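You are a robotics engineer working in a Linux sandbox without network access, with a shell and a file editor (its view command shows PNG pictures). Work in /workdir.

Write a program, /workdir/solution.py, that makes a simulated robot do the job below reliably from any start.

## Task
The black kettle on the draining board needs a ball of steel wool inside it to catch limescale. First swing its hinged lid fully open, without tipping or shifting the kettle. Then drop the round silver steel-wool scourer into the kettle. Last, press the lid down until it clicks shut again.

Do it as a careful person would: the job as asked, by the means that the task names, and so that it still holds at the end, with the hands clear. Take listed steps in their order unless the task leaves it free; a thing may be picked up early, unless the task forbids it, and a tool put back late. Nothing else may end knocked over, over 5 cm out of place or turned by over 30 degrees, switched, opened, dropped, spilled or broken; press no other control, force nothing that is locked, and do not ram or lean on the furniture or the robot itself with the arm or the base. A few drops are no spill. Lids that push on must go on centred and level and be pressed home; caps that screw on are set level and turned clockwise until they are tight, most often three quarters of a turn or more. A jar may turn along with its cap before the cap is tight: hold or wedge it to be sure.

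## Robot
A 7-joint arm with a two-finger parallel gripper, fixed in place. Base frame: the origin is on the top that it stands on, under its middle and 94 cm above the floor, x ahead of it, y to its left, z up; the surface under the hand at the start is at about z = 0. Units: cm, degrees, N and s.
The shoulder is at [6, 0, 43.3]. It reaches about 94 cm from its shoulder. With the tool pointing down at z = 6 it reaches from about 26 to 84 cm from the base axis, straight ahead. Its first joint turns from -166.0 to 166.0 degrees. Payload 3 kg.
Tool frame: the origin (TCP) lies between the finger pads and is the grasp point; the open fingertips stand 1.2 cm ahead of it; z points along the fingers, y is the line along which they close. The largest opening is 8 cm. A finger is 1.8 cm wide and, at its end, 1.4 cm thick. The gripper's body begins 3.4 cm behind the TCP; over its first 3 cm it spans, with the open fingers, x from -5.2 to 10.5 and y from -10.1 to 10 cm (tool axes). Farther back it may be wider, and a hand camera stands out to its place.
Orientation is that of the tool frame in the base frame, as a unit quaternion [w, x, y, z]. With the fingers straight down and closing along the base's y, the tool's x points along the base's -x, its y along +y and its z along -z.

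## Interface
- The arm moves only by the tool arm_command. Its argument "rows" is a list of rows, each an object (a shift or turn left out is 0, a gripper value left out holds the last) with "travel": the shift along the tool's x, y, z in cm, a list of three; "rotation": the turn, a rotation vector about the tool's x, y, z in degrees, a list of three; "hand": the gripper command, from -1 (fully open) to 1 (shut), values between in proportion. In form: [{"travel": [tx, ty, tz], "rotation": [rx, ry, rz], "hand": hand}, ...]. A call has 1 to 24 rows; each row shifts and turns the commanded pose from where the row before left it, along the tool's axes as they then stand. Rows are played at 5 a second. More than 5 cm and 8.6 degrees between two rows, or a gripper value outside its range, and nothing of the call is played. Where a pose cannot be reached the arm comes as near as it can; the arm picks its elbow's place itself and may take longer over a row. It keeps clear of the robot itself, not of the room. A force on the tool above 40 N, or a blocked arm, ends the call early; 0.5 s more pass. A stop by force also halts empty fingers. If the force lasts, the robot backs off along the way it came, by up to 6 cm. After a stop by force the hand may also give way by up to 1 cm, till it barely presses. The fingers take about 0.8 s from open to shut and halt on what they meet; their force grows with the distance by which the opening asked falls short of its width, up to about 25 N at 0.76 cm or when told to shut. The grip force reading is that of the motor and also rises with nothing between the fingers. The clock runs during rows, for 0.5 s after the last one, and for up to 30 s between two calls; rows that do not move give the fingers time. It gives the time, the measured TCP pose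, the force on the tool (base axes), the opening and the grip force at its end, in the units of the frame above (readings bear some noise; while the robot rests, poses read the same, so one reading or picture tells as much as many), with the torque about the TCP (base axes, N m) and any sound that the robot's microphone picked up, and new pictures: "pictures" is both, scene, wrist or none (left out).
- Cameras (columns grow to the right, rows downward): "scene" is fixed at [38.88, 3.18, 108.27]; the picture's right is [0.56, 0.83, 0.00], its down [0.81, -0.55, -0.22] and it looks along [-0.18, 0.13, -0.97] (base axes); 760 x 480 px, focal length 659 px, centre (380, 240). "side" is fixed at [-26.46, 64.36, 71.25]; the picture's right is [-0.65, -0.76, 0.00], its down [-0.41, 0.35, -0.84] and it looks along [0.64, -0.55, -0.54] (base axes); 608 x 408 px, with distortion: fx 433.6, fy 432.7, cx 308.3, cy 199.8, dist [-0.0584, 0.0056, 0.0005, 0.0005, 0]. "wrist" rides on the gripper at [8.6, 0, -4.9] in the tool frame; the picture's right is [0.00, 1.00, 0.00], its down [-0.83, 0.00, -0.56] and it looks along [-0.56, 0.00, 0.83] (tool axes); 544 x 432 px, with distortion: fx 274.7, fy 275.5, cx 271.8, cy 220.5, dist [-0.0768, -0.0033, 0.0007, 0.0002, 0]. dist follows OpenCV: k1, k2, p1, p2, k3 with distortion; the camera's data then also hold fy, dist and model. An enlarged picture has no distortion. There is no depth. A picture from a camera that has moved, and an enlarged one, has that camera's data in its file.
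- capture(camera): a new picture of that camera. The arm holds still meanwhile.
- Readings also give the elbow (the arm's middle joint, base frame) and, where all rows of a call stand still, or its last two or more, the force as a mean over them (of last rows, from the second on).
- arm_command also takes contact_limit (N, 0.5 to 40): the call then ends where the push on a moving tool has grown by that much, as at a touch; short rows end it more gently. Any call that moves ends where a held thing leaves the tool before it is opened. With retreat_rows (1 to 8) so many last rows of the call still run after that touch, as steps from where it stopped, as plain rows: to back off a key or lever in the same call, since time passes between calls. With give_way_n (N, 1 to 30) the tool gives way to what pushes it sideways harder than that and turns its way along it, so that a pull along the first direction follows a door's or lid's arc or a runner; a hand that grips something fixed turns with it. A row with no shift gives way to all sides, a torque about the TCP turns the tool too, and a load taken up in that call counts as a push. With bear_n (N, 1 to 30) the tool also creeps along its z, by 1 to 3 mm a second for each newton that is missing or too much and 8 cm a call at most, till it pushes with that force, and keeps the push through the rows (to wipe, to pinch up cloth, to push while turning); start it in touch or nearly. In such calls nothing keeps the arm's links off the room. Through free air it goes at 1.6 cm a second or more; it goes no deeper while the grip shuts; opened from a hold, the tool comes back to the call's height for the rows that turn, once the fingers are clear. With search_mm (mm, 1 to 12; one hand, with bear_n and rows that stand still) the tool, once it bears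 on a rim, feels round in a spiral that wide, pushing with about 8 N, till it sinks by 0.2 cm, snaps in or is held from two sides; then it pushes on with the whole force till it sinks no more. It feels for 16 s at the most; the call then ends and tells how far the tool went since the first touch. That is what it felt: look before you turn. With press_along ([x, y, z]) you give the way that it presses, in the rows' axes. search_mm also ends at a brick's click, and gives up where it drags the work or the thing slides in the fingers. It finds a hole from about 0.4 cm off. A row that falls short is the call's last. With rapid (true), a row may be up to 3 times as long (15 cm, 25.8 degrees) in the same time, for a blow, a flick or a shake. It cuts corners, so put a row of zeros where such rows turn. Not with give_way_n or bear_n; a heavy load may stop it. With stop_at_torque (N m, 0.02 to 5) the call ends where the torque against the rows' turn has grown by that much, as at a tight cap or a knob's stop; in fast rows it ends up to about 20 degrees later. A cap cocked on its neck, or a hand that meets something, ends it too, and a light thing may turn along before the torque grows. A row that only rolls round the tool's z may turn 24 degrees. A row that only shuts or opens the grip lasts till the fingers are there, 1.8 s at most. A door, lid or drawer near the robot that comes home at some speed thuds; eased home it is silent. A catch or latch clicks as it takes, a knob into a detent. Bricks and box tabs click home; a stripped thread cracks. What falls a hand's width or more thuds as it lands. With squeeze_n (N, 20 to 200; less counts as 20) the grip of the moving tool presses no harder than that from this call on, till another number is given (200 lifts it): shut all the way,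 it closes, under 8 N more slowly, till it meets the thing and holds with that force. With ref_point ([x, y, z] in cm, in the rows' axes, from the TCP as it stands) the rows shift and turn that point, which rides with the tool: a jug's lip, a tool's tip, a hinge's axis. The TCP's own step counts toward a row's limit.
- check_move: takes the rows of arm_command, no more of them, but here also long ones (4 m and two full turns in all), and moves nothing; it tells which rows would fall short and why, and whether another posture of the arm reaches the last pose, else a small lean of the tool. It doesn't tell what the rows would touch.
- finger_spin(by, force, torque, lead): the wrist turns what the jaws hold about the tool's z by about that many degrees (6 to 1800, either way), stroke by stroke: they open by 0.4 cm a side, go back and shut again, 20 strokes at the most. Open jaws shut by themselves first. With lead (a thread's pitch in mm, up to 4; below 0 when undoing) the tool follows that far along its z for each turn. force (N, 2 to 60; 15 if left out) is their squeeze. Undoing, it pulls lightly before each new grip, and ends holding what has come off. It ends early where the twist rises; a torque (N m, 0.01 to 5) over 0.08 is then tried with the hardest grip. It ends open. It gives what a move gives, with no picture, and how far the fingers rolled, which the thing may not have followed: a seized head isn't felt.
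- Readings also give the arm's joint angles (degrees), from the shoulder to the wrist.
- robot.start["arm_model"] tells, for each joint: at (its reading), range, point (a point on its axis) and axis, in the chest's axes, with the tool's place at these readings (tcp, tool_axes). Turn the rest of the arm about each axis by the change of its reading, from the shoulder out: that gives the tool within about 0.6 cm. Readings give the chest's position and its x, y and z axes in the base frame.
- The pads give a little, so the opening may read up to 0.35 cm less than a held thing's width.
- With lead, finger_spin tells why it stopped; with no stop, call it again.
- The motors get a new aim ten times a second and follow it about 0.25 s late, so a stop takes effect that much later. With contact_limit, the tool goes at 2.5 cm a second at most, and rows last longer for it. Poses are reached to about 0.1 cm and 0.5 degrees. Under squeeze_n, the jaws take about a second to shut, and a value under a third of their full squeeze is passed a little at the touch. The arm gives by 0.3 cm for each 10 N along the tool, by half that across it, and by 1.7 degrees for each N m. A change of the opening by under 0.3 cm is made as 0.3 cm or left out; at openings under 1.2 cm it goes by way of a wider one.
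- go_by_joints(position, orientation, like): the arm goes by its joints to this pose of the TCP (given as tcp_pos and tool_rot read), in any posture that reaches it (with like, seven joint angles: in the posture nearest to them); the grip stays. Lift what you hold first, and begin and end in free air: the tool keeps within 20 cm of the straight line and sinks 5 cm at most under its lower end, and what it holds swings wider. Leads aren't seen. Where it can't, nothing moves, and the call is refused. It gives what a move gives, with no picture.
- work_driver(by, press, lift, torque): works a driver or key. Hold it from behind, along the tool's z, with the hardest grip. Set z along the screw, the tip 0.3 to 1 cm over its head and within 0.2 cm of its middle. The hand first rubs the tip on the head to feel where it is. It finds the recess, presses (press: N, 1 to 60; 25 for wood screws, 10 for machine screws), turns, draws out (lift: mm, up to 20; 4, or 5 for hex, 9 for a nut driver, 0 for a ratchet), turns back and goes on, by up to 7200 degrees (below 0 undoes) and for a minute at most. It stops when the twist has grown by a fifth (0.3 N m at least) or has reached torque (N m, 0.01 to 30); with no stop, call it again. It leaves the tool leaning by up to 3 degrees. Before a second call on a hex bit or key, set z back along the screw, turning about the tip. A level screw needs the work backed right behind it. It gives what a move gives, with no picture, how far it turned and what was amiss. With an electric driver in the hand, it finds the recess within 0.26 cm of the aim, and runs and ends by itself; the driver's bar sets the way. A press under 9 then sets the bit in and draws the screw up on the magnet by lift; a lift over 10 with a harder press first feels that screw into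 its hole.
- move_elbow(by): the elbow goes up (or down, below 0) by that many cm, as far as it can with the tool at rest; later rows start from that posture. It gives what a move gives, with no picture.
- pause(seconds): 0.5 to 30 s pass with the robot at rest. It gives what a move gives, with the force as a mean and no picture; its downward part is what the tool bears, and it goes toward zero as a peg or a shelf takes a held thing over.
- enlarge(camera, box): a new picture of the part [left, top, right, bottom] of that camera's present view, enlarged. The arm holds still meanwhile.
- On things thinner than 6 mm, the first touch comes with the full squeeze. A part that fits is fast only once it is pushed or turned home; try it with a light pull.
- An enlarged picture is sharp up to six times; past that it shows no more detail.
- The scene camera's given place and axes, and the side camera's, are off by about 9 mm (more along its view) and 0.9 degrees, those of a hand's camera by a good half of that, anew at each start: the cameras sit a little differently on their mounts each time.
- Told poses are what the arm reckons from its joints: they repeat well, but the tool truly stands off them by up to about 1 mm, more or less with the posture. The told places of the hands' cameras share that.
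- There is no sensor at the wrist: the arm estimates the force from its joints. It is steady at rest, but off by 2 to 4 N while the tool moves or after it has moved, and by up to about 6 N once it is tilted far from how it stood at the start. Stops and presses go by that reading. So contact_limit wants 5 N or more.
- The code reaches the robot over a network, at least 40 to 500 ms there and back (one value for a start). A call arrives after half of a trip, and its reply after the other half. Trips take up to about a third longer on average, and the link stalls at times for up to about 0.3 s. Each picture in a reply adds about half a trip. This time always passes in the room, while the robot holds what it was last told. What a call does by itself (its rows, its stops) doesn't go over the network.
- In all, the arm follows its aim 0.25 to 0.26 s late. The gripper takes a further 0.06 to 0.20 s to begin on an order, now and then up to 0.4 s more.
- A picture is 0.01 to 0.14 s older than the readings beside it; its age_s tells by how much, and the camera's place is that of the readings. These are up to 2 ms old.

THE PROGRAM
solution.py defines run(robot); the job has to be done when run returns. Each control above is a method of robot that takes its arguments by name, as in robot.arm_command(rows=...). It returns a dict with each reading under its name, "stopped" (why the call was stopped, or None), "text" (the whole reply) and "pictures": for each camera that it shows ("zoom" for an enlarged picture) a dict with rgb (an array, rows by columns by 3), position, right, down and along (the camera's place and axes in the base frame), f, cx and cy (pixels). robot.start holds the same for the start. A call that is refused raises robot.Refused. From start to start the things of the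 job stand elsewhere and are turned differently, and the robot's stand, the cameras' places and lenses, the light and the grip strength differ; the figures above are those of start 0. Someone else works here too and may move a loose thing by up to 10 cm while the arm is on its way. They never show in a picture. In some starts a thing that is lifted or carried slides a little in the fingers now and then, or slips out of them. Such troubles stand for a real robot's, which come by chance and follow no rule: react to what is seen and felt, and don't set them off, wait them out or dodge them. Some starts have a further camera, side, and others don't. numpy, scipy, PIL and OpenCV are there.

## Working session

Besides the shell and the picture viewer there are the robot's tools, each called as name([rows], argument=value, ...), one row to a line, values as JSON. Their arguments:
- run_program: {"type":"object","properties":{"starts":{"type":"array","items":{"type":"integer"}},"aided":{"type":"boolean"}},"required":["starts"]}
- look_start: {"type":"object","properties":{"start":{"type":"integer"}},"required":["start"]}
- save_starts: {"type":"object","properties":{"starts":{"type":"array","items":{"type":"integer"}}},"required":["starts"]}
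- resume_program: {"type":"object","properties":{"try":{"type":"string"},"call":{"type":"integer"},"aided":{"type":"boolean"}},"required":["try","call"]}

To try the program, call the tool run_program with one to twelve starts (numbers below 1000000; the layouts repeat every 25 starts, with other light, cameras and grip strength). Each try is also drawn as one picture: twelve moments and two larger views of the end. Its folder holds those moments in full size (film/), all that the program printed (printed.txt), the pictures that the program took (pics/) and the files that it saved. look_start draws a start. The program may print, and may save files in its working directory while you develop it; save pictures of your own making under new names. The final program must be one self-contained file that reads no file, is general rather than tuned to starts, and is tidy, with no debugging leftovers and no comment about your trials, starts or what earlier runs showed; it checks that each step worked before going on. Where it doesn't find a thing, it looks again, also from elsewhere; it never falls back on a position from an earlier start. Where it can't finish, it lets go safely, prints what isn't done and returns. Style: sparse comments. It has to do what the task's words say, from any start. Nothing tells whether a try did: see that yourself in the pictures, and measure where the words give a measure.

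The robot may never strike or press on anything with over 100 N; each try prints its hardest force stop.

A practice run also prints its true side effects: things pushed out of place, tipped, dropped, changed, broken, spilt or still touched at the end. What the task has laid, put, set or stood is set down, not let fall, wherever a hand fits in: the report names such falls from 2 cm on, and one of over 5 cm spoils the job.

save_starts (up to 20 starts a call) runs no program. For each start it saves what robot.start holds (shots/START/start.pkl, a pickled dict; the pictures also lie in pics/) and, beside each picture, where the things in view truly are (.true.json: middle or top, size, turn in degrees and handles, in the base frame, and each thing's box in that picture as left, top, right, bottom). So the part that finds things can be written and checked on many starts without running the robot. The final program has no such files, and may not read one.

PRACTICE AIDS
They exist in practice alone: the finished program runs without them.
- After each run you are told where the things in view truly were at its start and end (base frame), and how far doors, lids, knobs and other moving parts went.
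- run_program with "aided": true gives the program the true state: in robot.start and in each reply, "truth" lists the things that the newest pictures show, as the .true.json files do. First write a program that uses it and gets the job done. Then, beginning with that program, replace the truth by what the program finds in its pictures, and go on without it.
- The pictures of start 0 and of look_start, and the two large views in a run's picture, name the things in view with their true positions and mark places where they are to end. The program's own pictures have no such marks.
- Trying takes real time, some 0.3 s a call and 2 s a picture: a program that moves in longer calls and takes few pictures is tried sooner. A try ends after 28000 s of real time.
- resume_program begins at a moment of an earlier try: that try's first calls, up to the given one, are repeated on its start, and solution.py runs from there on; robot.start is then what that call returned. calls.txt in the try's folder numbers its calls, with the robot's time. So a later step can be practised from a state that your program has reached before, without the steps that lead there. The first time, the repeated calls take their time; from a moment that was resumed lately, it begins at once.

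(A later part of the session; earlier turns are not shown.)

View /workdir/pics/side_m.png

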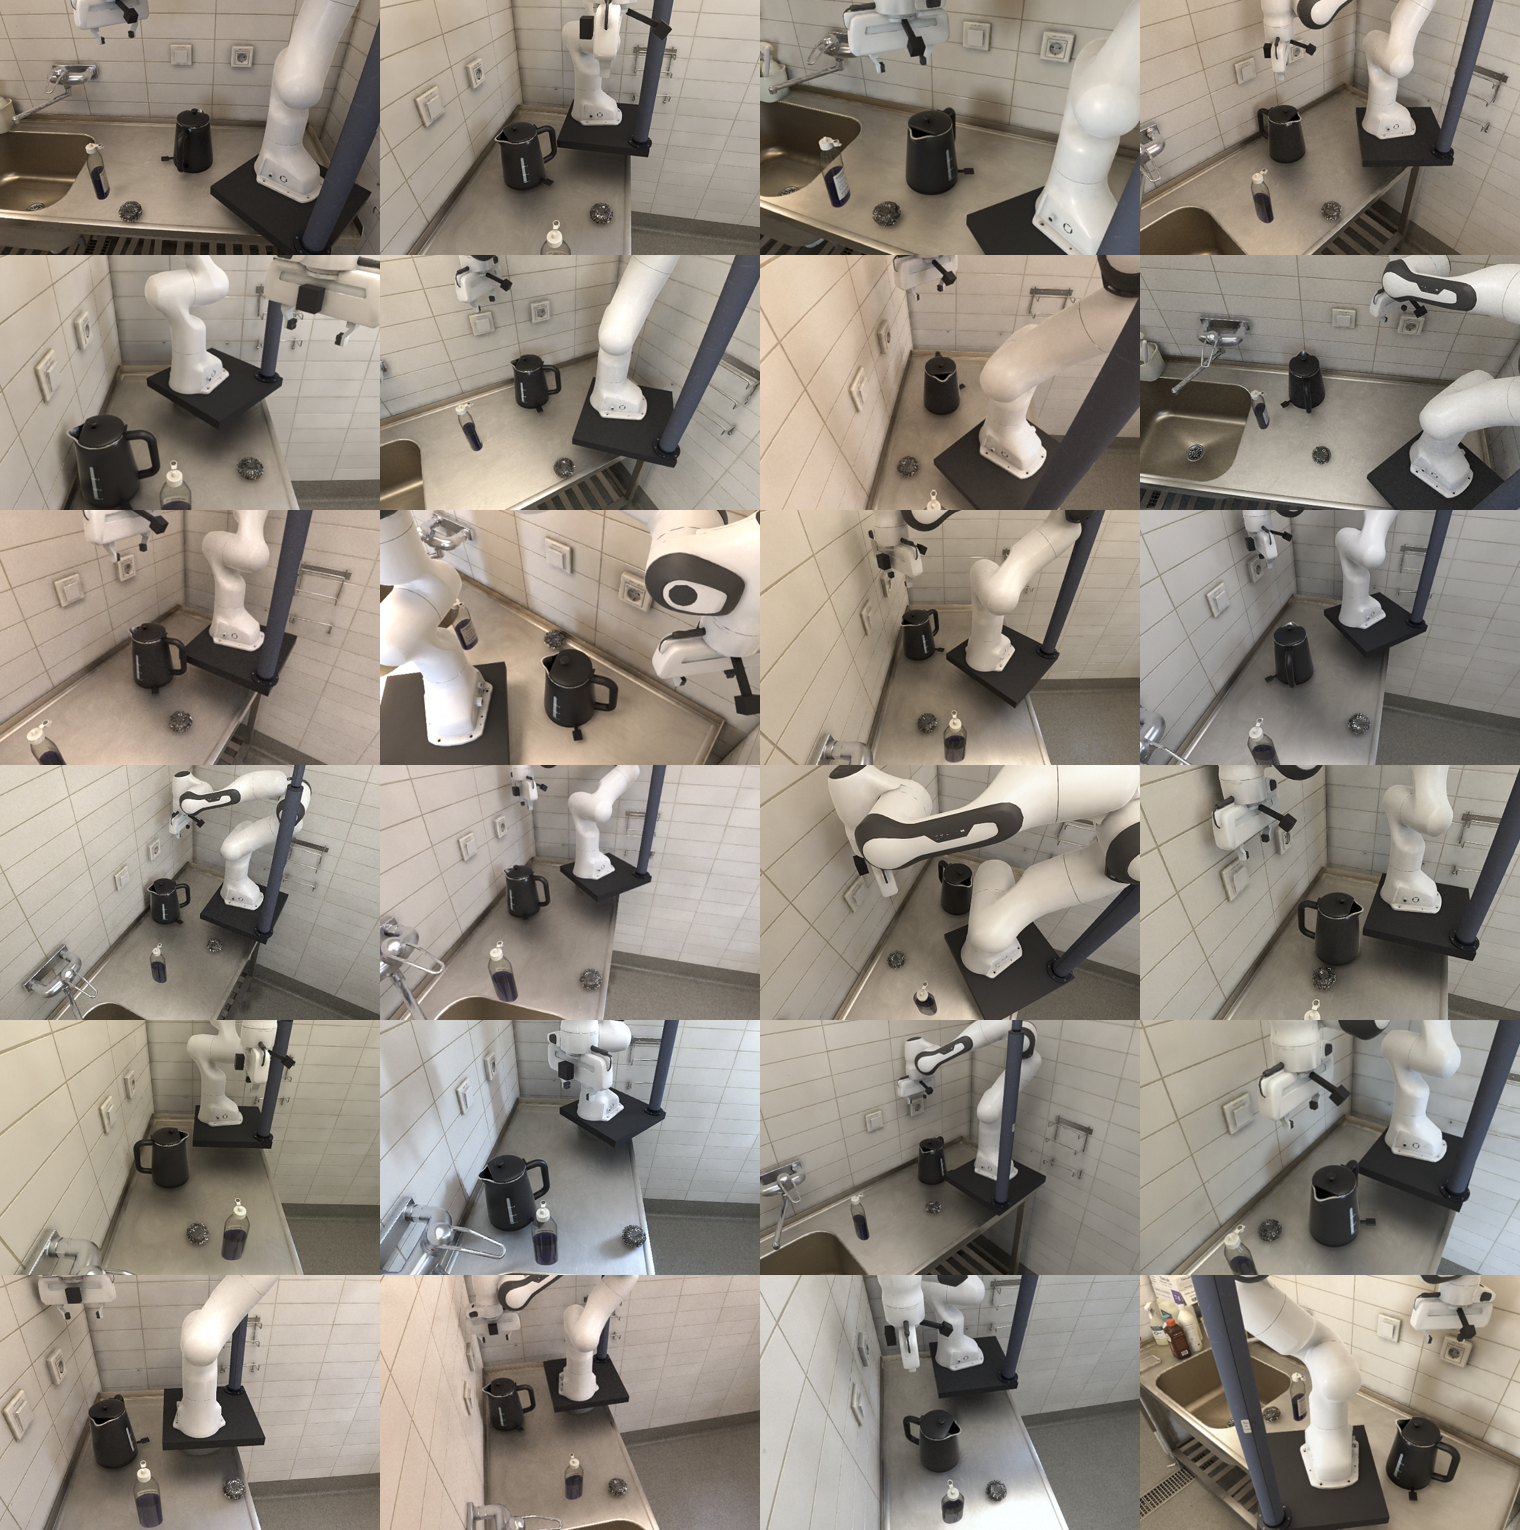

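View /workdir/pics/wrist_m.png

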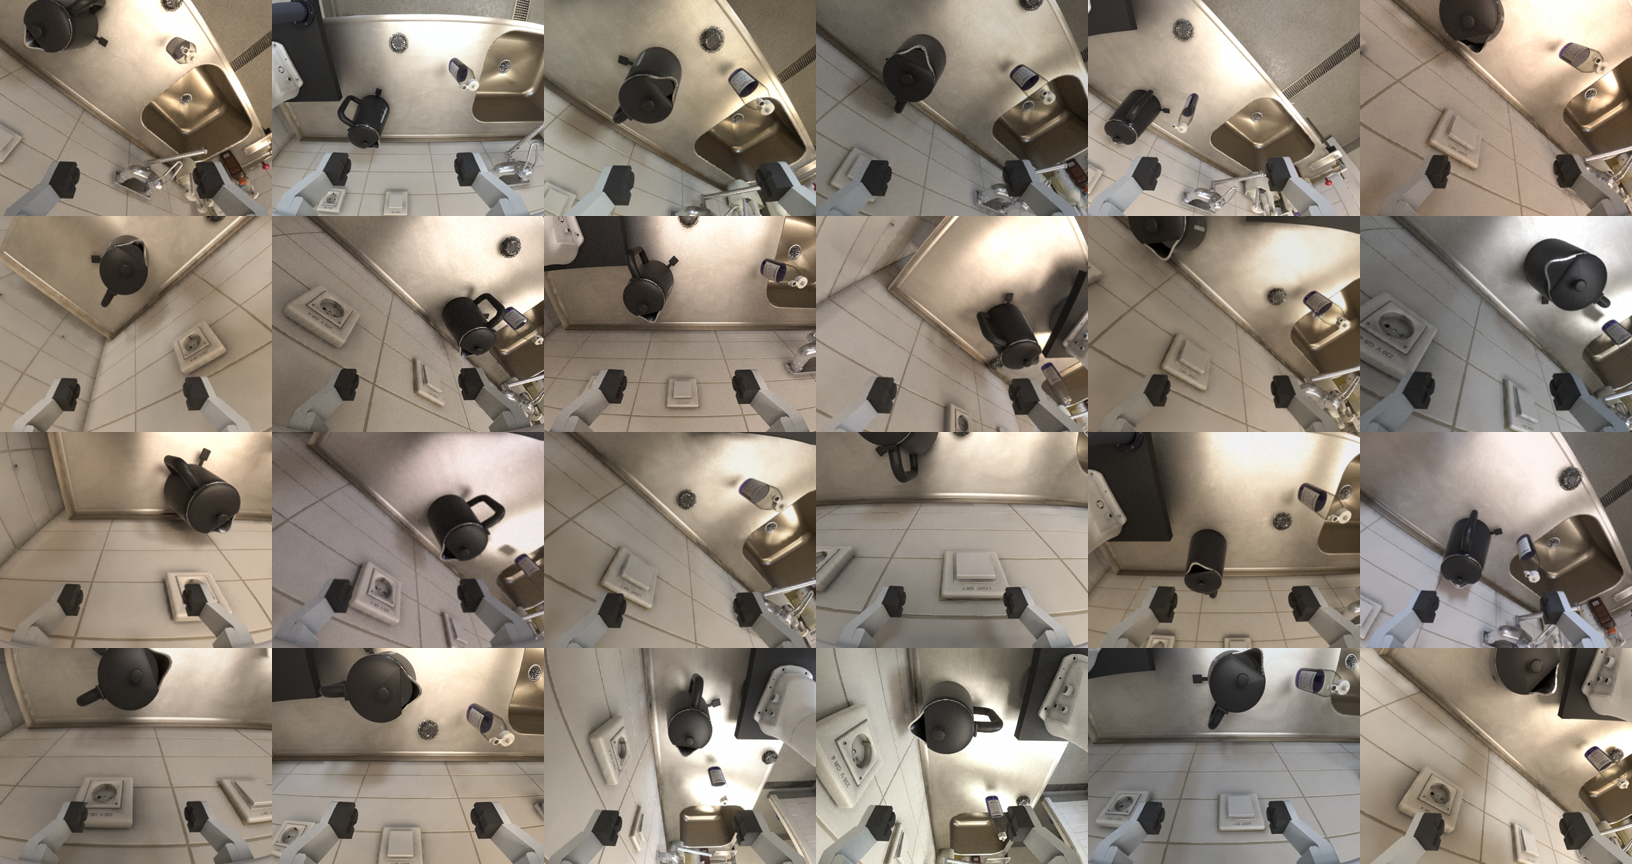

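```bash
mkdir -p /workdir/dev; cd /workdir; cat > dev/base.py <<'E'
import numpy as np, cv2, pickle, time
from scipy.spatial.transform import Rotation as Rot
Z=np.array([0,0,1.])
def unit(v):
    v=np.asarray(v,float); return v/np.linalg.norm(v)
def rotm(axis,deg): return Rot.from_rotvec(unit(axis)*np.radians(deg)).as_matrix()
def pose(r):
    w,x,y,z=r['tool_rot']; return np.array(r['tcp_pos'],float),Rot.from_quat([x,y,z,w]).as_matrix()
def down(yaw):
    return rotm(Z,yaw)@np.diag([-1.,1,-1])
def rows_for(p,R,way,step=4.0,turn=8.0,hand=None):
    rows=[]
    for q,S in way:
        rv=Rot.from_matrix(R.T@S).as_rotvec(degrees=True)
        n=max(1,int(np.ceil(max(np.linalg.norm(q-p)/step,np.linalg.norm(rv)/turn))))
        d=(q-p)/n; dR=Rot.from_rotvec(rv/n,degrees=True).as_matrix()
        for i in range(n):
            row={'travel':(R.T@d).tolist(),'rotation':(rv/n).tolist()}
            if hand is not None: row['hand']=hand
            rows.append(row); R=R@dR
        p=q
    return rows
class A:
    def __init__(s,robot):
        s.robot=robot; s.r=robot.start; s.shots=[]
    def show(s,tag=''):
        r=s.r; print(tag,'t',r['clock'],r['tcp_pos'],r['tool_rot'],'F',r['contact_force'],'T',r['wrist_torque'],'w',r['gripper_width'],r['grip_force'],'q',r['joint angles'],r['stopped'],[l for l in r['text'].split('\n') if 'sound' in l.lower() or 'click' in l.lower()])
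    def go(s,way,step=4.,turn=8.,hand=None,**kw):
        p,R=pose(s.r); rows=rows_for(p,R,way,step,turn,hand)
        for i in range(0,len(rows),24):
            s.r=s.robot.arm_command(rows=rows[i:i+24],**kw)
            if s.r['stopped']: break
        return s.r
    def hand(s,h,**kw):
        s.r=s.robot.arm_command(rows=[{'hand':h}],**kw); return s.r
    def snap(s,cam='wrist',box=None):
        r=s.robot.capture(camera=cam) if box is None else s.robot.enlarge(camera=cam,box=box)
        pic=list(r['pictures'].values())[0]
        s.shots.append(dict(pic=pic,cam=cam,tcp=s.r['tcp_pos'],rot=s.r['tool_rot'],truth=r.get('truth'),q=s.r['joint angles']))
        return r
    def save(s): pickle.dump(s.shots,open('shots.pkl','wb'))
def things(r):
    t=r['truth']
    if isinstance(t,dict): t=t.get('things',t)
    return {x['name']:x for x in t}
CAM=np.array([8.6,0,-4.9]); ALONG=np.array([-.5623,0,.827])
def look_pose(target,dist,yaw,pitch):
    R=down(yaw); R=R@rotm([0,1,0],pitch)
    return np.asarray(target)-dist*(R@ALONG)-R@CAM,R
E
cat > dev/e1.py <<'E'
def run(robot):
    a=A(robot); print(robot.start.keys()); T=things(robot.start)
    lid=np.array(T['kettle lid']['centre']); print(T['kettle lid'])
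    for yaw,pitch,dist in [(0,34,22),(0,0,22),(45,0,22),(-45,0,22),(-90,0,22),(-45,-20,24),(-90,15,22)]:
        p,R=look_pose(lid,dist,yaw,pitch)
        print(robot.check_move(rows=rows_for(*pose(a.r),[(p,R)],100,360))['text'][:300])
        a.go([(p,R)]); a.show(str(p.round(2))); r=a.snap(); r=a.snap(box=[136,112,408,328])
    print(r.keys(), r['text']); print({k:v for k,v in r['pictures']['zoom'].items() if k!='rgb'})
    a.snap('side'); a.snap('scene')
    a.save()
E
cat dev/base.py dev/e1.py > solution.py
```

```text
(no output)
```

run_program(starts=[2], aided=true)

```text
start 2: the program ran to its end; ended at 21 s after 30 calls; force stops 0; side effects: none; picture: runs/003_start2/film.png
truly, at the start (base frame, cm): kettle lid middle [40.1, 19.9, 19.9], turned to -0.0 degrees (shut 0.0, open 82.0); steel scourer middle [30.0, 36.8, 1.8], turned -153.0 degrees; kettle middle [41.7, 17.6, 9.8], turned -54.0 degrees; washing-up liquid bottle flip lid middle [39.8, 44.7, 20.6], turned to 176.0 degrees (shut 0.0, open 185.0); washing-up liquid bottle cap middle [41.6, 46.9, 20.3], turned -39.0 degrees; washing-up liquid bottle middle [41.6, 46.9, 10.2], turned -39.0 degrees; kitchen light switch middle [58.4, -3.1, 34.1], turned to 5.0 degrees (shut -5.0, open 5.0); kettle switch middle [35.3, 10.0, 2.2], turned to -0.0 degrees (shut 0.0, open 14.0)
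truly, at the end (base frame, cm): kettle lid middle [40.1, 19.9, 19.9], turned to -0.0 degrees (shut 0.0, open 82.0); steel scourer middle [30.0, 36.8, 1.8], turned -153.0 degrees; kettle middle [41.7, 17.6, 9.8], turned -54.0 degrees; washing-up liquid bottle flip lid middle [39.8, 44.7, 20.6], turned to 176.0 degrees (shut 0.0, open 185.0); kitchen light switch middle [58.4, -3.1, 34.1], turned to 5.0 degrees (shut -5.0, open 5.0); washing-up liquid bottle cap middle [41.6, 46.9, 20.3], turned -39.0 degrees; kettle switch middle [35.3, 10.0, 2.2], turned to -0.0 degrees (shut 0.0, open 14.0); washing-up liquid bottle middle [41.6, 46.9, 10.2], turned -39.0 degrees
truly, parts that move: kettle lid turns from 0 (shut) to 82 (open) degrees: -0 at the start, -0 to -0 on the way, -0 at the end; washing-up liquid bottle flip lid turns from 0 (shut) to 185 (open) degrees: 176 at the start, 176 to 176 on the way, 176 at the end; kitchen light switch turns from -5 (shut) to 5 (open) degrees: 5 at the start, 5 to 5 on the way, 5 at the end; kettle switch turns from 0 (shut) to 14 (open) degrees: -0 at the start, -0 to -0 on the way, -0 at the end; tap lever turns from 0 (shut) to 26 (open) degrees: -0 at the start, -0 to -0 on the way, -0 at the end; tap temperature swivel turns from -45 (shut) to 45 (open) degrees: 0 at the start, 0 to 0 on the way, 0 at the end
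dict_keys(['stopped', 'text', 'clock', 'tcp_pos', 'tool_rot', 'contact_force', 'wrist_torque', 'gripper_width', 'grip_force', 'joint angles', 'elbow', 'chest position', 'chest axes', 'truth', 'pictures', 'arm_model'])
{'name': 'kettle lid', 'centre': [40.1, 19.9, 19.9], 'handles': [[39.0, 21.2, 22.2]], 'moves': 'turns', 'axis': [0.81, 0.59, 0.0], 'pivot': [43.4, 15.2, 19.9], 'now': -0.0, 'shut_open': [0.0, 82.0]}
every row is in reach
[44.41 19.9  33.03] t 2.0 [44.37, 19.81, 33.04] [-0.294, 0.0, 0.956, 0.001] F [-1.2, 1.9, -0.1] T [-0.06, 0.02, 0.21] w 7.99 0.2 q [37.2, 7.0, -15.7, 124.0, 13.8, 82.0, 15.1] None []
every row is in reach
[36.33 19.9  33.19] t 4.5 [36.33, 19.94, 33.16] [0.003, 0.003, 1.0, 0.002] F [0.1, -0.3, 0.6] T [-0.04, 0.13, 0.07] w 7.99 0.1 q [38.4, -24.1, -5.4, 159.7, -3.2, 44.0, 36.0] None []
every row is in reach
[37.43 17.23 33.19] t 7.2 [37.44, 17.24, 33.18] [-0.004, -0.387, 0.922, -0.001] F [-1.6, 0.4, 0.2] T [-0.11, 0.11, 0.0] w 7.99 0.0 q [44.7, -25.5, -17.1, 159.7, -10.3, 45.7, -9.1] None []
every row is in reach
[37.43 22.57 33.19] t 11.2 [37.5, 22.6, 33.24] [0.002, 0.384, 0.923, -0.001] F [-0.8, -0.8, 0.4] T [0.04, 0.07, 0.01] w 7.99 0.0 q [33.6, -19.3, 2.2, 155.3, 0.7, 43.9, 80.4] None []
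every row is in reach
[40.1  23.67 33.19] t 13.9 [40.08, 23.68, 33.17] [-0.001, 0.708, 0.706, 0.002] F [0.1, -1.6, 0.6] T [0.16, 0.09, 0.09] w 7.99 0.0 q [14.5, -15.3, 20.8, 150.7, 8.0, 43.7, 119.1] None []
every row is in reach
[33.23 26.77 32.27] t 16.9 [33.2, 26.75, 32.23] [0.162, 0.375, 0.91, -0.068] F [-1.2, -1.1, 0.3] T [0.02, 0.06, 0.07] w 7.99 0.1 q [20.5, -20.4, 31.7, 156.0, -13.6, 44.4, 105.2] None []
every row is in reach
[40.1  20.1  33.72] t 20.0 [40.07, 20.06, 33.72] [-0.095, 0.703, 0.699, 0.094] F [-3.3, -1.6, -0.1] T [0.2, -0.18, -0.07] w 7.99 0.0 q [20.8, -21.0, 6.8, 157.7, 26.1, 39.0, 97.8] None []
dict_keys(['stopped', 'text', '1.93 times; it has an f, cx and cy of its own', 'truth', 'pictures']) 1.93 times; it has an f, cx and cy of its own
{'position': array([40.07, 27.1 , 40.72]), 'right': array([ 1.    , -0.0041, -0.0022]), 'down': array([-0.0031, -0.9459,  0.3245]), 'along': array([-0.0034, -0.3245, -0.9459]), 'f': 530.6, 'cx': 271.7, 'cy': 218.9, 'age_s': 0.048}
```

```bash
cd /workdir; ls runs/003_start2 runs/003_start2/pics; cat runs/003_start2/calls.txt | head; cat > dev/mont.py <<'E'
import sys
from PIL import Image
def mont(files,out,cols,scale=1.0):
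    ims=[Image.open(f).convert('RGB') if isinstance(f,str) else Image.fromarray(f) for f in files]
    w=int(max(i.width for i in ims)*scale);h=int(max(i.height for i in ims)*scale)
    W=Image.new('RGB',(w*cols,h*((len(ims)+cols-1)//cols)))
    for k,i in enumerate(ims): W.paste(i.resize((int(i.width*scale),int(i.height*scale)),Image.LANCZOS),(w*(k%cols),h*(k//cols)))
    W.save(out)
if __name__=='__main__': mont(sys.argv[4:],sys.argv[1],int(sys.argv[2]),float(sys.argv[3]))
E
python3 dev/mont.py pics/a.png 3 1 $(ls runs/003_start2/pics/*zoom*.png | head -7) $(ls runs/003_start2/pics/*wrist*.png | sed -n '2p;3p')
```

```text
runs/003_start2:
calls.txt
film
film.png
pics
printed.txt
shots.pkl
solution.py

runs/003_start2/pics:
000_scene.json
000_scene.png
000_side.json
000_side.png
000_wrist.json
000_wrist.png
003_wrist.json
003_wrist.png
004_zoom.json
004_zoom.png
007_wrist.json
007_wrist.png
008_zoom.json
008_zoom.png
012_wrist.json
012_wrist.png
013_zoom.json
013_zoom.png
017_wrist.json
017_wrist.png
018_zoom.json
018_zoom.png
021_wrist.json
021_wrist.png
022_zoom.json
022_zoom.png
026_wrist.json
026_wrist.png
027_zoom.json
027_zoom.png
030_wrist.json
030_wrist.png
031_zoom.json
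031_zoom.png
032_side.json
032_side.png
033_scene.json
033_scene.png
1 0.3 s check_move
2 2.0 s arm_command
3 2.3 s capture
4 2.6 s enlarge
5 2.9 s check_move
6 4.5 s arm_command
7 4.7 s capture
8 5.0 s enlarge
9 5.3 s check_move
10 7.2 s arm_command
```

View /workdir/pics/a.png

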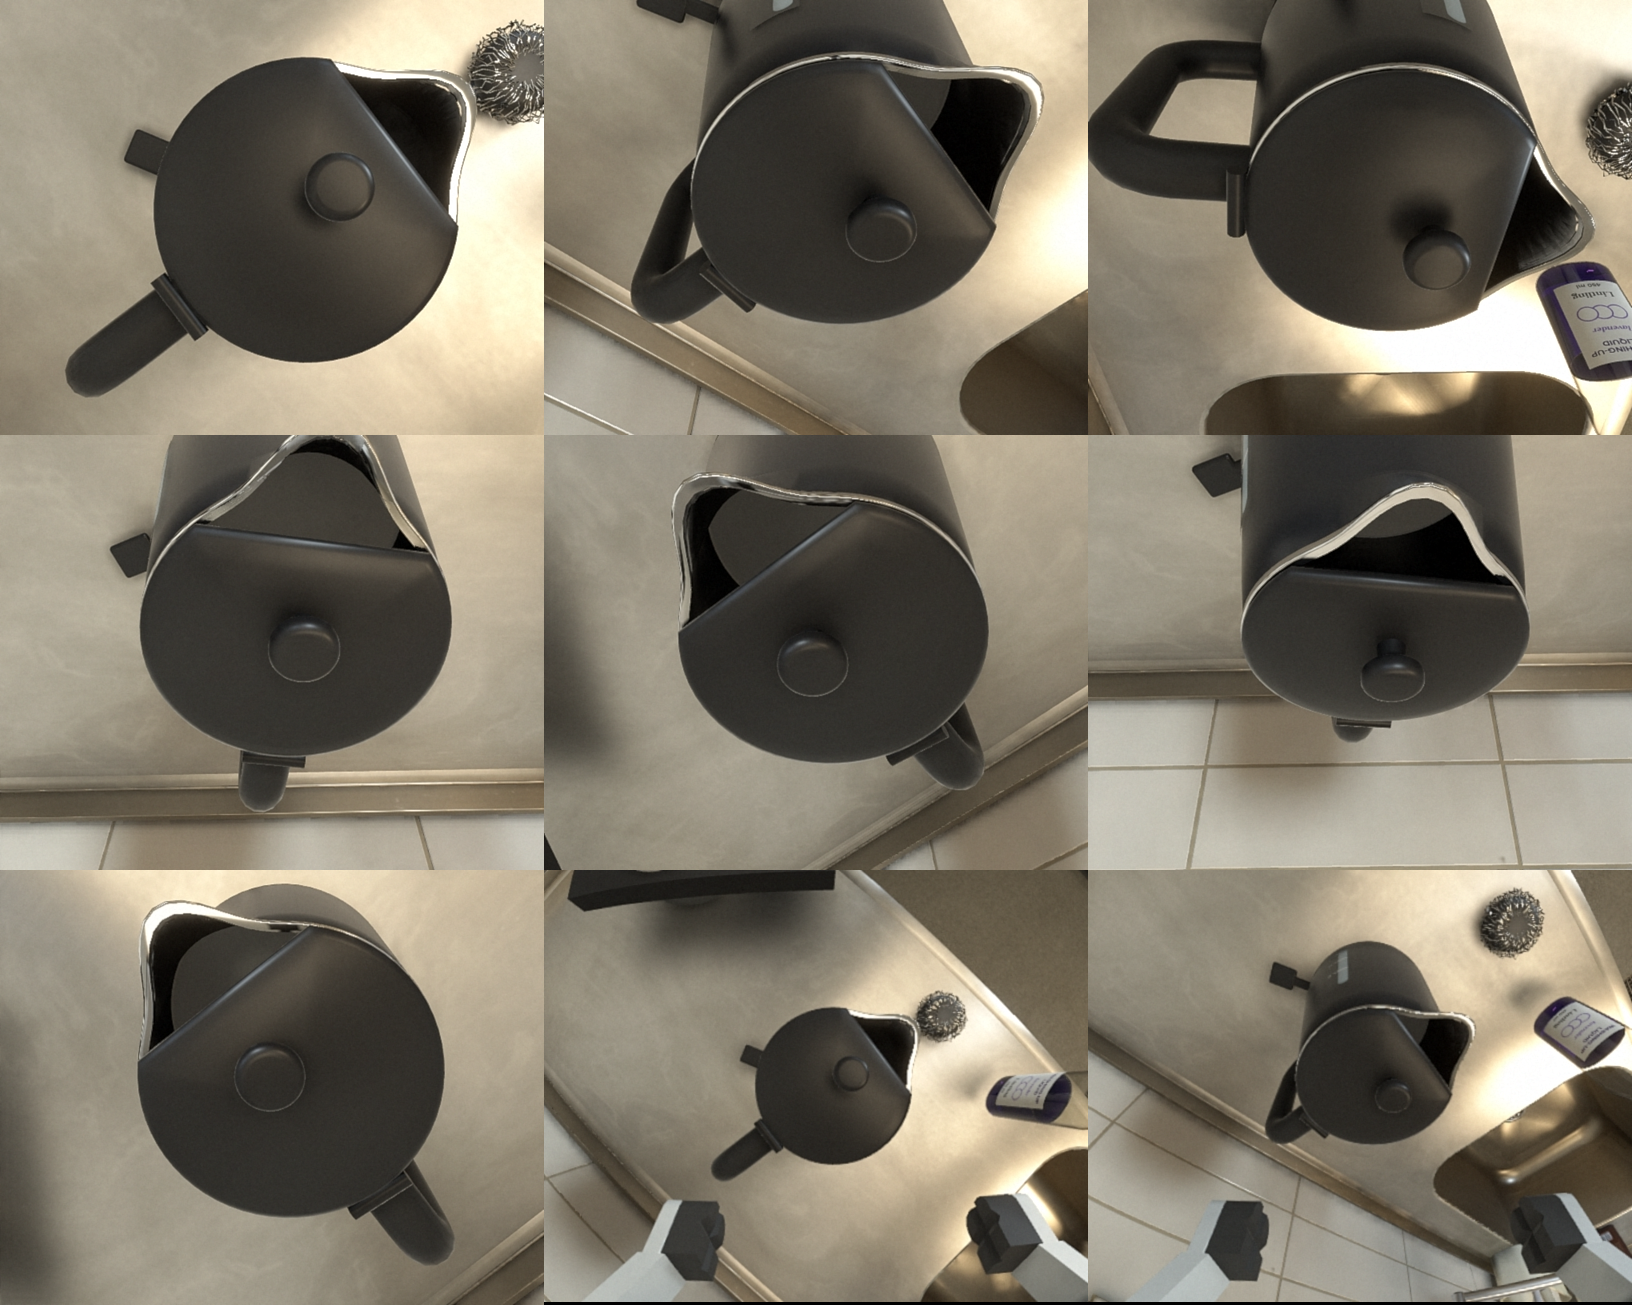

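```bash
cd /workdir; cat > dev/e2.py <<'E'
def run(robot):
    a=A(robot); T=things(robot.start)
    L=T['kettle lid']; lid=np.array(L['centre']); piv=np.array(L['pivot']); knob=np.array(L['handles'][0])
    yaw=T['kettle']['yaw']; h=np.array([np.cos(np.radians(yaw)),np.sin(np.radians(yaw)),0]); ax=np.cross(Z,h)
    R=down(yaw)
    def st(tag):
        a.show(tag); r=a.snap('side',box=box); t=things(r); print('     ',t.get('kettle lid',{}).get('now'),t.get('kettle',{}).get('centre'),t.get('kettle',{}).get('tilt'),t.get('kettle',{}).get('yaw'))
    ps=robot.start['pictures']['side']; d=lid+[0,0,5]-ps['position']; u=ps['cx']+ps['f']*d@ps['right']/(d@ps['along']); v=ps['cy']+ps['f']*d@ps['down']/(d@ps['along'])
    box=[int(u-90),int(v-60),int(u+90),int(v+60)]
    a.go([(knob+[0,0,8],R)],hand=-0.3); st('above'); a.snap()
    a.go([(knob+[0,0,0.3],R)],step=1.5); st('at'); a.snap()
    a.hand(1); st('grip'); a.snap()
    p0,_=pose(a.r)
    for th in [2,4,6,10,20,30,45,60,70,76,80,82]:
        M=rotm(ax,th); k=piv+M@(knob-piv)
        S=rotm(ax,th*0.25)
        a.go([(k+S@(p0-knob),S@R)],step=0.6,turn=3); st('th %d'%th)
    a.snap()
    a.hand(-0.3); st('open')
    p,S=pose(a.r); a.go([(p-8*S[:,2],S)],step=1.5); st('away'); a.snap()
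    a.r=robot.pause(seconds=3); st('later')
    for y,pitch,dist in [(yaw,0,24),(yaw,25,24),(yaw+80,10,24)]:
        p,R=look_pose(lid+[0,0,3],dist,y,pitch)
        a.go([(p,R)]); a.snap(box=[136,112,408,328])
    a.save()
E
cat dev/base.py dev/e2.py > solution.py
```

```text
(no output)
```

run_program(starts=[2], aided=true)

```text
start 2: the program ran to its end; ended at 40 s after 47 calls; force stops 0; side effects: none; picture: runs/004_start2/film.png
truly, at the start (base frame, cm): kettle lid middle [40.1, 19.9, 19.9], turned to -0.0 degrees (shut 0.0, open 82.0); steel scourer middle [30.0, 36.8, 1.8], turned -153.0 degrees; kettle middle [41.7, 17.6, 9.8], turned -54.0 degrees; washing-up liquid bottle flip lid middle [39.8, 44.7, 20.6], turned to 176.0 degrees (shut 0.0, open 185.0); washing-up liquid bottle cap middle [41.6, 46.9, 20.3], turned -39.0 degrees; washing-up liquid bottle middle [41.6, 46.9, 10.2], turned -39.0 degrees; kitchen light switch middle [58.4, -3.1, 34.1], turned to 5.0 degrees (shut -5.0, open 5.0); kettle switch middle [35.3, 10.0, 2.2], turned to -0.0 degrees (shut 0.0, open 14.0)
truly, at the end (base frame, cm): kettle lid middle [43.0, 15.9, 25.6], turned to 81.9 degrees (shut 0.0, open 82.0); steel scourer middle [30.0, 36.8, 1.8], turned -153.0 degrees; kettle middle [41.7, 17.6, 9.8], turned -54.0 degrees; kitchen light switch middle [58.4, -3.1, 34.1], turned to 5.0 degrees (shut -5.0, open 5.0); washing-up liquid bottle flip lid middle [39.8, 44.7, 20.6], turned to 176.0 degrees (shut 0.0, open 185.0); washing-up liquid bottle cap middle [41.6, 46.9, 20.3], turned -39.0 degrees; kettle switch middle [35.3, 10.0, 2.2], turned to 0.0 degrees (shut 0.0, open 14.0); washing-up liquid bottle middle [41.6, 46.9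, 10.2], turned -39.0 degrees
truly, parts that move: kettle lid turns from 0 (shut) to 82 (open) degrees: -0 at the start, -0 to 82 on the way, 81.9 at the end; washing-up liquid bottle flip lid turns from 0 (shut) to 185 (open) degrees: 176 at the start, 176 to 176 on the way, 176 at the end; kitchen light switch turns from -5 (shut) to 5 (open) degrees: 5 at the start, 5 to 5 on the way, 5 at the end; kettle switch turns from 0 (shut) to 14 (open) degrees: -0 at the start, -0 to -0 on the way, 0 at the end
t 12.3 [39.29, 20.82, 23.71] [-0.02, 0.452, 0.891, 0.01] F [-1.7, -0.8, -3.3] T [0.17, 0.01, -0.04] w 2.25 41.5 q [28.6, -3.5, 3.4, 157.5, 6.3, 26.3, 80.1] None []
      9.9 [41.7, 17.6, 9.8] 0 -54.0
th 20 t 13.9 [39.75, 20.28, 24.89] [-0.039, 0.454, 0.89, 0.02] F [-2.8, -0.9, -1.1] T [0.1, 0.25, -0.04] w 2.25 41.9 q [28.4, -5.3, 2.0, 156.8, 10.7, 29.4, 75.1] None []
      20.3 [41.7, 17.6, 9.8] 0 -54.0
th 30 t 15.5 [40.28, 19.57, 25.9] [-0.058, 0.452, 0.89, 0.029] F [-1.5, -1.0, -1.7] T [0.15, -0.27, -0.04] w 2.25 41.9 q [28.1, -6.7, 0.4, 156.0, 13.9, 32.4, 70.5] None []
      30.1 [41.7, 17.6, 9.8] 0 -54.0
th 45 t 17.3 [41.24, 18.2, 27.12] [-0.088, 0.452, 0.887, 0.045] F [-1.5, -0.3, -1.9] T [0.01, -0.01, 0.04] w 2.27 41.9 q [27.2, -7.7, -2.4, 154.3, 18.1, 37.0, 63.9] None []
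      45.2 [41.7, 17.6, 9.8] 0 -54.0
th 60 t 19.1 [42.41, 16.56, 27.85] [-0.114, 0.449, 0.884, 0.059] F [-1.2, 0.1, 0.4] T [-0.17, 0.44, -0.03] w 2.27 41.7 q [25.8, -7.5, -5.2, 152.4, 21.1, 40.9, 57.9] None []
      60.9 [41.7, 17.6, 9.8] 0 -54.0
th 70 t 20.6 [43.17, 15.51, 28.03] [-0.139, 0.448, 0.88, 0.071] F [-3.6, 1.7, 3.9] T [0.09, -0.01, -0.05] w 2.27 42.0 q [24.9, -6.4, -7.2, 150.5, 23.6, 44.1, 53.6] None []
      70.5 [41.7, 17.6, 9.8] 0 -54.0
th 76 t 22.0 [43.69, 14.81, 28.02] [-0.145, 0.448, 0.879, 0.073] F [-0.4, 2.2, 2.5] T [-0.13, 0.26, 0.08] w 2.27 41.6 q [24.2, -5.8, -8.0, 149.6, 24.0, 45.2, 51.9] None []
      77.0 [41.7, 17.6, 9.8] 0 -54.0
th 80 t 23.2 [43.96, 14.42, 27.97] [-0.153, 0.447, 0.878, 0.08] F [-2.9, -0.7, 7.0] T [0.14, -0.12, 0.1] w 2.27 42.0 q [23.9, -5.2, -8.7, 149.1, 25.1, 46.1, 50.1] None []
      80.4 [41.7, 17.6, 9.8] 0 -54.0
th 82 t 24.4 [44.09, 14.24, 27.91] [-0.159, 0.446, 0.877, 0.083] F [-3.5, 1.6, 8.0] T [0.11, -0.18, -0.12] w 2.27 41.9 q [23.7, -4.8, -9.0, 148.7, 25.8, 46.7, 49.1] None []
      82.0 [41.7, 17.6, 9.8] 0 -54.0
open t 26.6 [44.08, 14.25, 27.91] [-0.158, 0.447, 0.877, 0.082] F [-3.1, 0.5, 0.0] T [0.0, -0.21, -0.08] w 5.17 0.1 q [23.7, -4.9, -9.0, 148.7, 25.6, 46.6, 49.3] None []
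      81.9 [41.7, 17.6, 9.8] 0 -54.0
away t 28.8 [45.75, 11.92, 35.18] [-0.157, 0.447, 0.877, 0.081] F [-2.2, 0.4, -1.3] T [-0.12, 0.04, -0.01] w 5.17 0.1 q [20.5, -11.8, -10.4, 143.5, 19.2, 58.6, 52.9] None []
      81.9 [41.7, 17.6, 9.8] 0 -54.0
later t 33.1 [45.76, 11.93, 35.15] [-0.157, 0.447, 0.877, 0.081] F [-2.2, 0.3, -1.3] T [-0.11, 0.04, 0.0] w 5.17 0.1 q [20.5, -11.7, -10.4, 143.5, 19.2, 58.5, 52.9] None []
      81.9 [41.7, 17.6, 9.8] 0 -54.0
```

```bash
cd /workdir; head -14 runs/004_start2/printed.txt; cd runs/004_start2/pics; Z=($(ls *zoom*.png)); W=($(ls *wrist*.png)); python3 ../../../dev/mont.py /workdir/pics/a.png 4 0.68 ${Z[1]} ${Z[2]} ${Z[9]} ${Z[14]} ${Z[16]} ${W[1]} ${W[3]} ${W[4]} ${W[5]} ${Z[18]} ${Z[19]} ${Z[20]}
```

```text
above t 2.2 [38.99, 21.14, 30.22] [-0.002, 0.455, 0.891, -0.001] F [-1.3, -0.1, 0.9] T [-0.02, -0.05, -0.04] w 5.19 0.2 q [29.3, -14.3, 3.4, 156.0, 1.6, 38.6, 85.5] None []
      -0.0 [41.7, 17.6, 9.8] 0 -54.0
at t 4.7 [39.01, 21.29, 22.5] [0.002, 0.453, 0.891, 0.0] F [-0.6, -0.8, 0.2] T [0.03, -0.01, 0.1] w 5.19 0.1 q [28.5, -1.3, 4.3, 157.8, -0.2, 23.4, 86.9] None []
      -0.0 [41.7, 17.6, 9.8] 0 -54.0
grip t 7.2 [38.98, 21.29, 22.48] [0.002, 0.453, 0.891, 0.0] F [-2.3, -0.8, 0.0] T [0.02, 0.01, 0.11] w 2.25 41.8 q [28.6, -1.3, 4.3, 157.8, -0.1, 23.5, 86.9] None []
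      0.0 [41.7, 17.6, 9.8] 0 -54.0
th 2 t 8.7 [38.99, 21.23, 22.63] [-0.004, 0.452, 0.892, 0.002] F [-2.7, 1.3, -1.3] T [0.22, 0.07, 0.07] w 2.25 42.0 q [28.6, -1.6, 4.2, 157.7, 1.6, 23.9, 85.2] None []
      1.5 [41.7, 17.6, 9.8] 0 -54.0
th 4 t 9.9 [39.11, 21.13, 23.05] [-0.009, 0.456, 0.89, 0.005] F [-3.2, 0.9, -1.0] T [0.27, -0.03, -0.06] w 2.25 41.7 q [28.6, -2.3, 4.0, 157.6, 3.2, 24.8, 83.9] None []
      4.5 [41.7, 17.6, 9.8] 0 -54.0
th 6 t 11.1 [39.17, 21.05, 23.27] [-0.011, 0.456, 0.89, 0.005] F [-3.0, 1.9, -1.2] T [0.01, 0.26, -0.04] w 2.25 42.2 q [28.5, -2.7, 3.9, 157.5, 3.7, 25.3, 83.3] None []
      6.2 [41.7, 17.6, 9.8] 0 -54.0
th 10 t 12.3 [39.29, 20.82, 23.71] [-0.02, 0.452, 0.891, 0.01] F [-1.7, -0.8, -3.3] T [0.17, 0.01, -0.04] w 2.25 41.5 q [28.6, -3.5, 3.4, 157.5, 6.3, 26.3, 80.1] None []
      9.9 [41.7, 17.6, 9.8] 0 -54.0
```

View /workdir/pics/a.png

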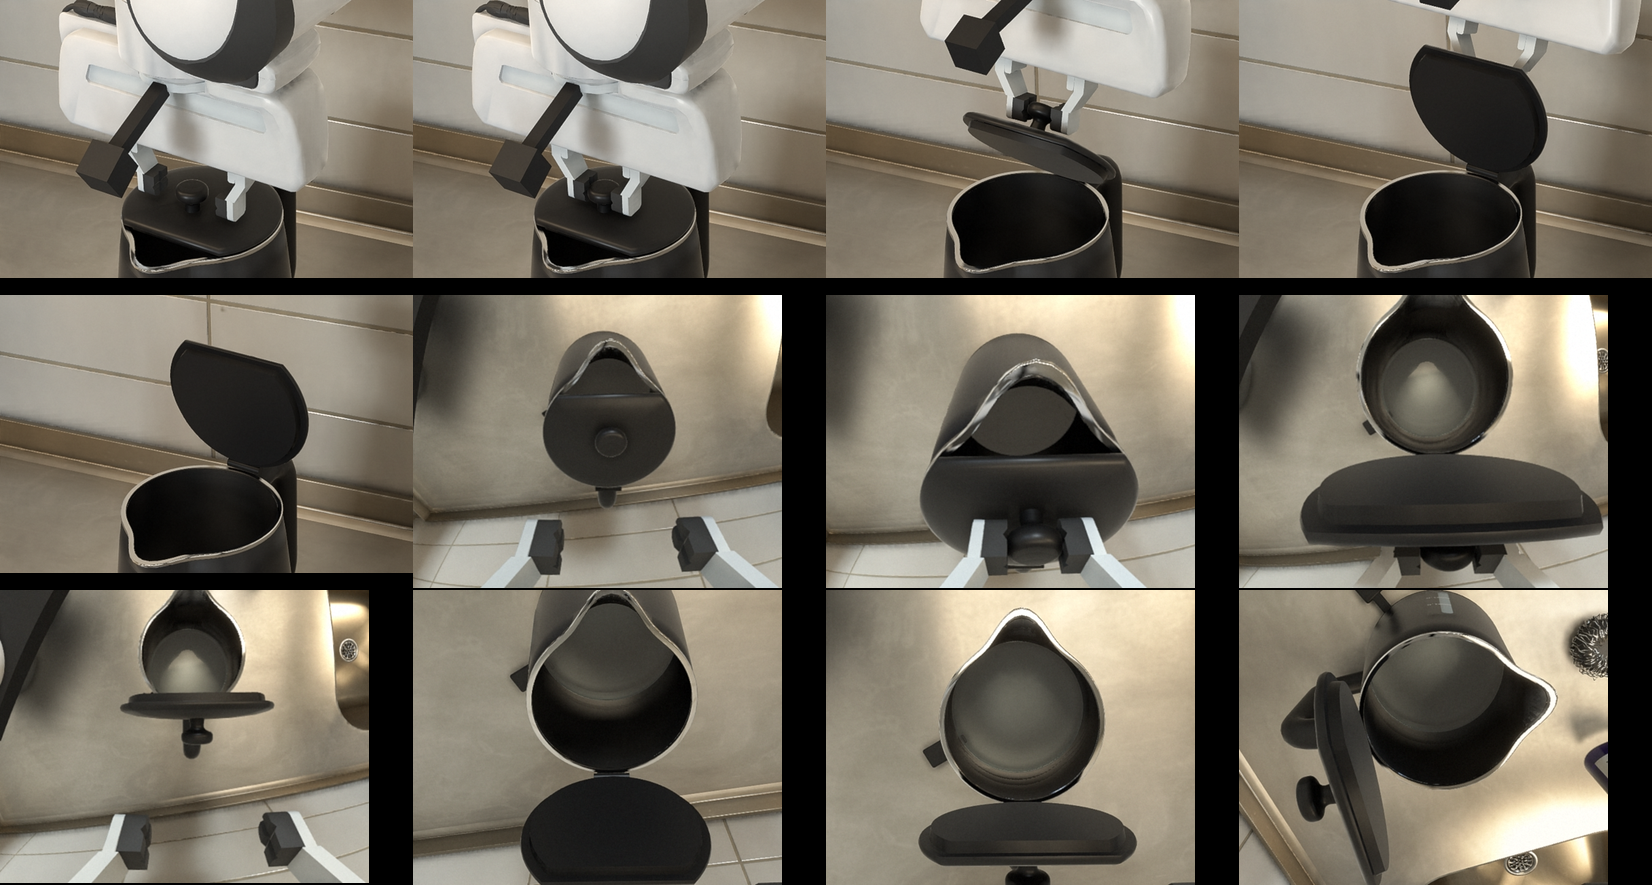

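```bash
cd /workdir; tail -3 runs/004_start2/calls.txt; cat > dev/e3.py <<'E'
def run(robot):
    a=A(robot)
    lid=np.array([40.1,19.9,19.9]); piv=np.array([43.45,15.2,19.9]); knob=np.array([39.1,21.2,22.2]); sc=np.array([30,36.8,1.8])
    yaw=-54; h=np.array([np.cos(np.radians(yaw)),np.sin(np.radians(yaw)),0]); ax=np.cross(Z,h)
    ps=robot.capture(camera='side')['pictures']['side']
    def st(tag,c=lid+[0,0,5]):
        d=c-ps['position']; u=ps['cx']+ps['f']*d@ps['right']/(d@ps['along']); v=ps['cy']+ps['f']*d@ps['down']/(d@ps['along'])
        r=a.r; print(tag,r['tcp_pos'],r['contact_force'],r['gripper_width'],r['grip_force'],r['stopped'],[k+':'+str(r[k]) for k in r if k not in ('stopped','text','clock','tcp_pos','tool_rot','contact_force','wrist_torque','gripper_width','grip_force','joint angles','elbow','chest position','chest axes','pictures','truth')])
        r=a.snap('side',box=[int(u-75),int(v-50),int(u+75),int(v+50)]); t=things(r); print('     ',t.get('kettle lid',{}).get('now'),t.get('kettle',{}).get('centre'),t.get('steel scourer',{}).get('centre'))
    R=down(-54)
    a.go([(sc+[0,0,35],R)],hand=-1)
    a.go([(sc+[0,0,12],R)]); a.snap(); a.snap(box=[170,100,370,260])
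    a.go([(sc+[0,0,5],R)]); a.snap()
    a.go([(sc+[0,0,0.2],R)],step=0.5,contact_limit=8); st('down',sc); a.snap()
    a.hand(1); st('grip',sc); a.snap()
    a.go([(sc+[0,0,5],R)],step=1); st('lift',sc); a.snap()
    a.go([(sc+[0,0,33],R)],step=3); st('up')
    S=rotm(ax,-20)@R; m=lid-h*0.8
    a.go([(m+[0,0,16]-h*3,S)],step=3); a.snap()
    a.go([(m+[0,0,2.6],S)],step=0.5,contact_limit=8); st('mouth'); a.snap()
    a.hand(-1); st('drop'); a.snap()
    a.go([(m+[0,0,16]-h*3,S)],step=2); st('up'); 
    p,S=look_pose(lid,24,yaw,25); a.go([(p,S)]); a.snap(box=[136,112,408,328])
    def at(th):
        M=rotm(ax,th); k=piv+M@(knob-piv); S=rotm(ax,th*0.25); return k+S@[0,0,0.3],S@R
    p,S=at(82); a.go([(p-8*S[:,2],S)],hand=-0.3); a.go([(p,S)],step=1); a.hand(1); st('regrip')
    for ths in ([70,60],[50,40],[30,20],[10,5]):
        a.go([at(t) for t in ths],step=0.6,turn=3); st('th %d'%ths[-1])
        a.hand(-0.3); a.r=robot.pause(seconds=1); st('   let go')
        t=things(a.snap('side'))['kettle lid']['now']
        if abs(t-ths[-1])>5: break
        a.hand(1)
    a.hand(-0.3)
    p,S=pose(a.r); a.go([(p+[0,0,6],R)]); a.go([(knob+[0,0,6],R)],hand=1); st('above')
    for lim in (5,10,20):
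        a.go([(knob+[0,0,0],R)],step=0.3,contact_limit=lim); st('press %d'%lim); print(a.r['text'])
    a.go([(knob+[0,0,10],R)]); st('end')
    a.save()
E
cat dev/base.py dev/e3.py > solution.py
```

```text
45 37.1 s enlarge
46 40.1 s arm_command
47 40.3 s enlarge
```

resume_program(try="004_start2", call=46, aided=true)

```text
start 2: the program ran to its end; ended at 100 s after 53 calls; force stops 0; side effects: none; picture: runs/005_start2/film.png
truly, at the start (base frame, cm): kettle lid middle [40.1, 19.9, 19.9], turned to -0.0 degrees (shut 0.0, open 82.0); steel scourer middle [30.0, 36.8, 1.8], turned -153.0 degrees; kettle middle [41.7, 17.6, 9.8], turned -54.0 degrees; washing-up liquid bottle flip lid middle [39.8, 44.7, 20.6], turned to 176.0 degrees (shut 0.0, open 185.0); washing-up liquid bottle cap middle [41.6, 46.9, 20.3], turned -39.0 degrees; washing-up liquid bottle middle [41.6, 46.9, 10.2], turned -39.0 degrees; kitchen light switch middle [58.4, -3.1, 34.1], turned to 5.0 degrees (shut -5.0, open 5.0); kettle switch middle [35.3, 10.0, 2.2], turned to -0.0 degrees (shut 0.0, open 14.0)
truly, at the end (base frame, cm): kettle lid middle [40.2, 19.9, 19.9], turned to -0.0 degrees (shut 0.0, open 82.0); steel scourer middle [40.0, 20.6, 6.0], turned -172.0 degrees; kettle middle [41.8, 17.6, 9.8], turned -54.0 degrees; washing-up liquid bottle flip lid middle [39.8, 44.7, 20.6], turned to 176.0 degrees (shut 0.0, open 185.0); washing-up liquid bottle cap middle [41.6, 46.9, 20.3], turned -39.0 degrees; kitchen light switch middle [58.4, -3.1, 34.1], turned to 5.0 degrees (shut -5.0, open 5.0); kettle switch middle [35.4, 10.0, 2.2], turned to 0.0 degrees (shut 0.0, open 14.0); washing-up liquid bottle middle [41.6, 46.9, 10.2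], turned -39.0 degrees
truly, parts that move: kettle lid turns from 0 (shut) to 82 (open) degrees: -0 at the start, -0 to 82 on the way, -0 at the end; washing-up liquid bottle flip lid turns from 0 (shut) to 185 (open) degrees: 176 at the start, 176 to 176 on the way, 176 at the end; kitchen light switch turns from -5 (shut) to 5 (open) degrees: 5 at the start, 5 to 5 on the way, 5 at the end; kettle switch turns from 0 (shut) to 14 (open) degrees: -0 at the start, -0 to -0 on the way, 0 at the end
 0.0, 43.31]
chest axes: [[1.0, 0.0, 0.0], [0.0, 1.0, 0.0], [0.0, 0.0, 1.0]]
stopped in row 16: the force on the tool changed by as much as was asked; the commanded pose now lies on the row's line, as far along as the tool got
press 10 [39.1, 21.3, 24.23] [-3.3, -0.7, 3.3] 0.0 28.4 stopped in row 3: the force on the tool changed by as much as was asked; the commanded pose now lies on the row's line, as far along as the tool got ["joints allow a turn about the tool's z of:[40.0, -290.0]", "stopped in row 3:the force on the tool changed by as much as was asked; the commanded pose now lies on the row's line, as far along as the tool got"]
      2.5 [41.8, 17.6, 9.8] [40.0, 20.6, 6.0]
clock: 95.5
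tcp_pos: [39.1, 21.3, 24.23]
tool_rot: [-0.001, 0.454, 0.891, 0.002]
contact_force: [-3.3, -0.7, 3.3]
wrist_torque: [0.04, -0.03, -0.03]
gripper_width: 0.0
grip_force: 28.4
joint angles: [0.6, -5.1, 33.4, 157.4, 6.7, 26.9, 81.9]
elbow: [9.99, 4.59, 75.39]
joints allow a turn about the tool's z of: [40.0, -290.0]
chest position: [0.0, 0.0, 43.31]
chest axes: [[1.0, 0.0, 0.0001], [0.0, 1.0, 0.0], [-0.0001, 0.0, 1.0]]
stopped in row 3: the force on the tool changed by as much as was asked; the commanded pose now lies on the row's line, as far along as the tool got
press 20 [39.14, 21.35, 23.89] [-0.7, -0.2, -1.2] 0.0 28.7 stopped in row 5: the force on the tool changed by as much as was asked; the commanded pose now lies on the row's line, as far along as the tool got ["joints allow a turn about the tool's z of:[70.0, -290.0]", 'heard:click', "stopped in row 5:the force on the tool changed by as much as was asked; the commanded pose now lies on the row's line, as far along as the tool got"]
      -0.0 [41.8, 17.6, 9.8] [40.0, 20.6, 6.0]
clock: 97.5
tcp_pos: [39.14, 21.35, 23.89]
tool_rot: [0.0, 0.454, 0.891, 0.001]
contact_force: [-0.7, -0.2, -1.2]
wrist_torque: [-0.05, 0.0, 0.1]
gripper_width: 0.0
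grip_force: 28.7
joint angles: [0.3, -4.4, 33.5, 157.4, 5.7, 26.2, 82.7]
elbow: [10.41, 4.6, 75.3]
joints allow a turn about the tool's z of: [70.0, -290.0]
chest position: [0.0, 0.0, 43.31]
chest axes: [[1.0, 0.0, 0.0], [0.0, 1.0, 0.0], [0.0, 0.0, 1.0]]
heard: click
stopped in row 5: the force on the tool changed by as much as was asked; the commanded pose now lies on the row's line, as far along as the tool got
end [39.02, 21.11, 32.22] [-1.3, 0.5, -0.8] 0.0 28.5 None ["joints allow a turn about the tool's z of:[70.0, -300.0]"]
      -0.0 [41.8, 17.6, 9.8] [40.0, 20.6, 6.0]
```

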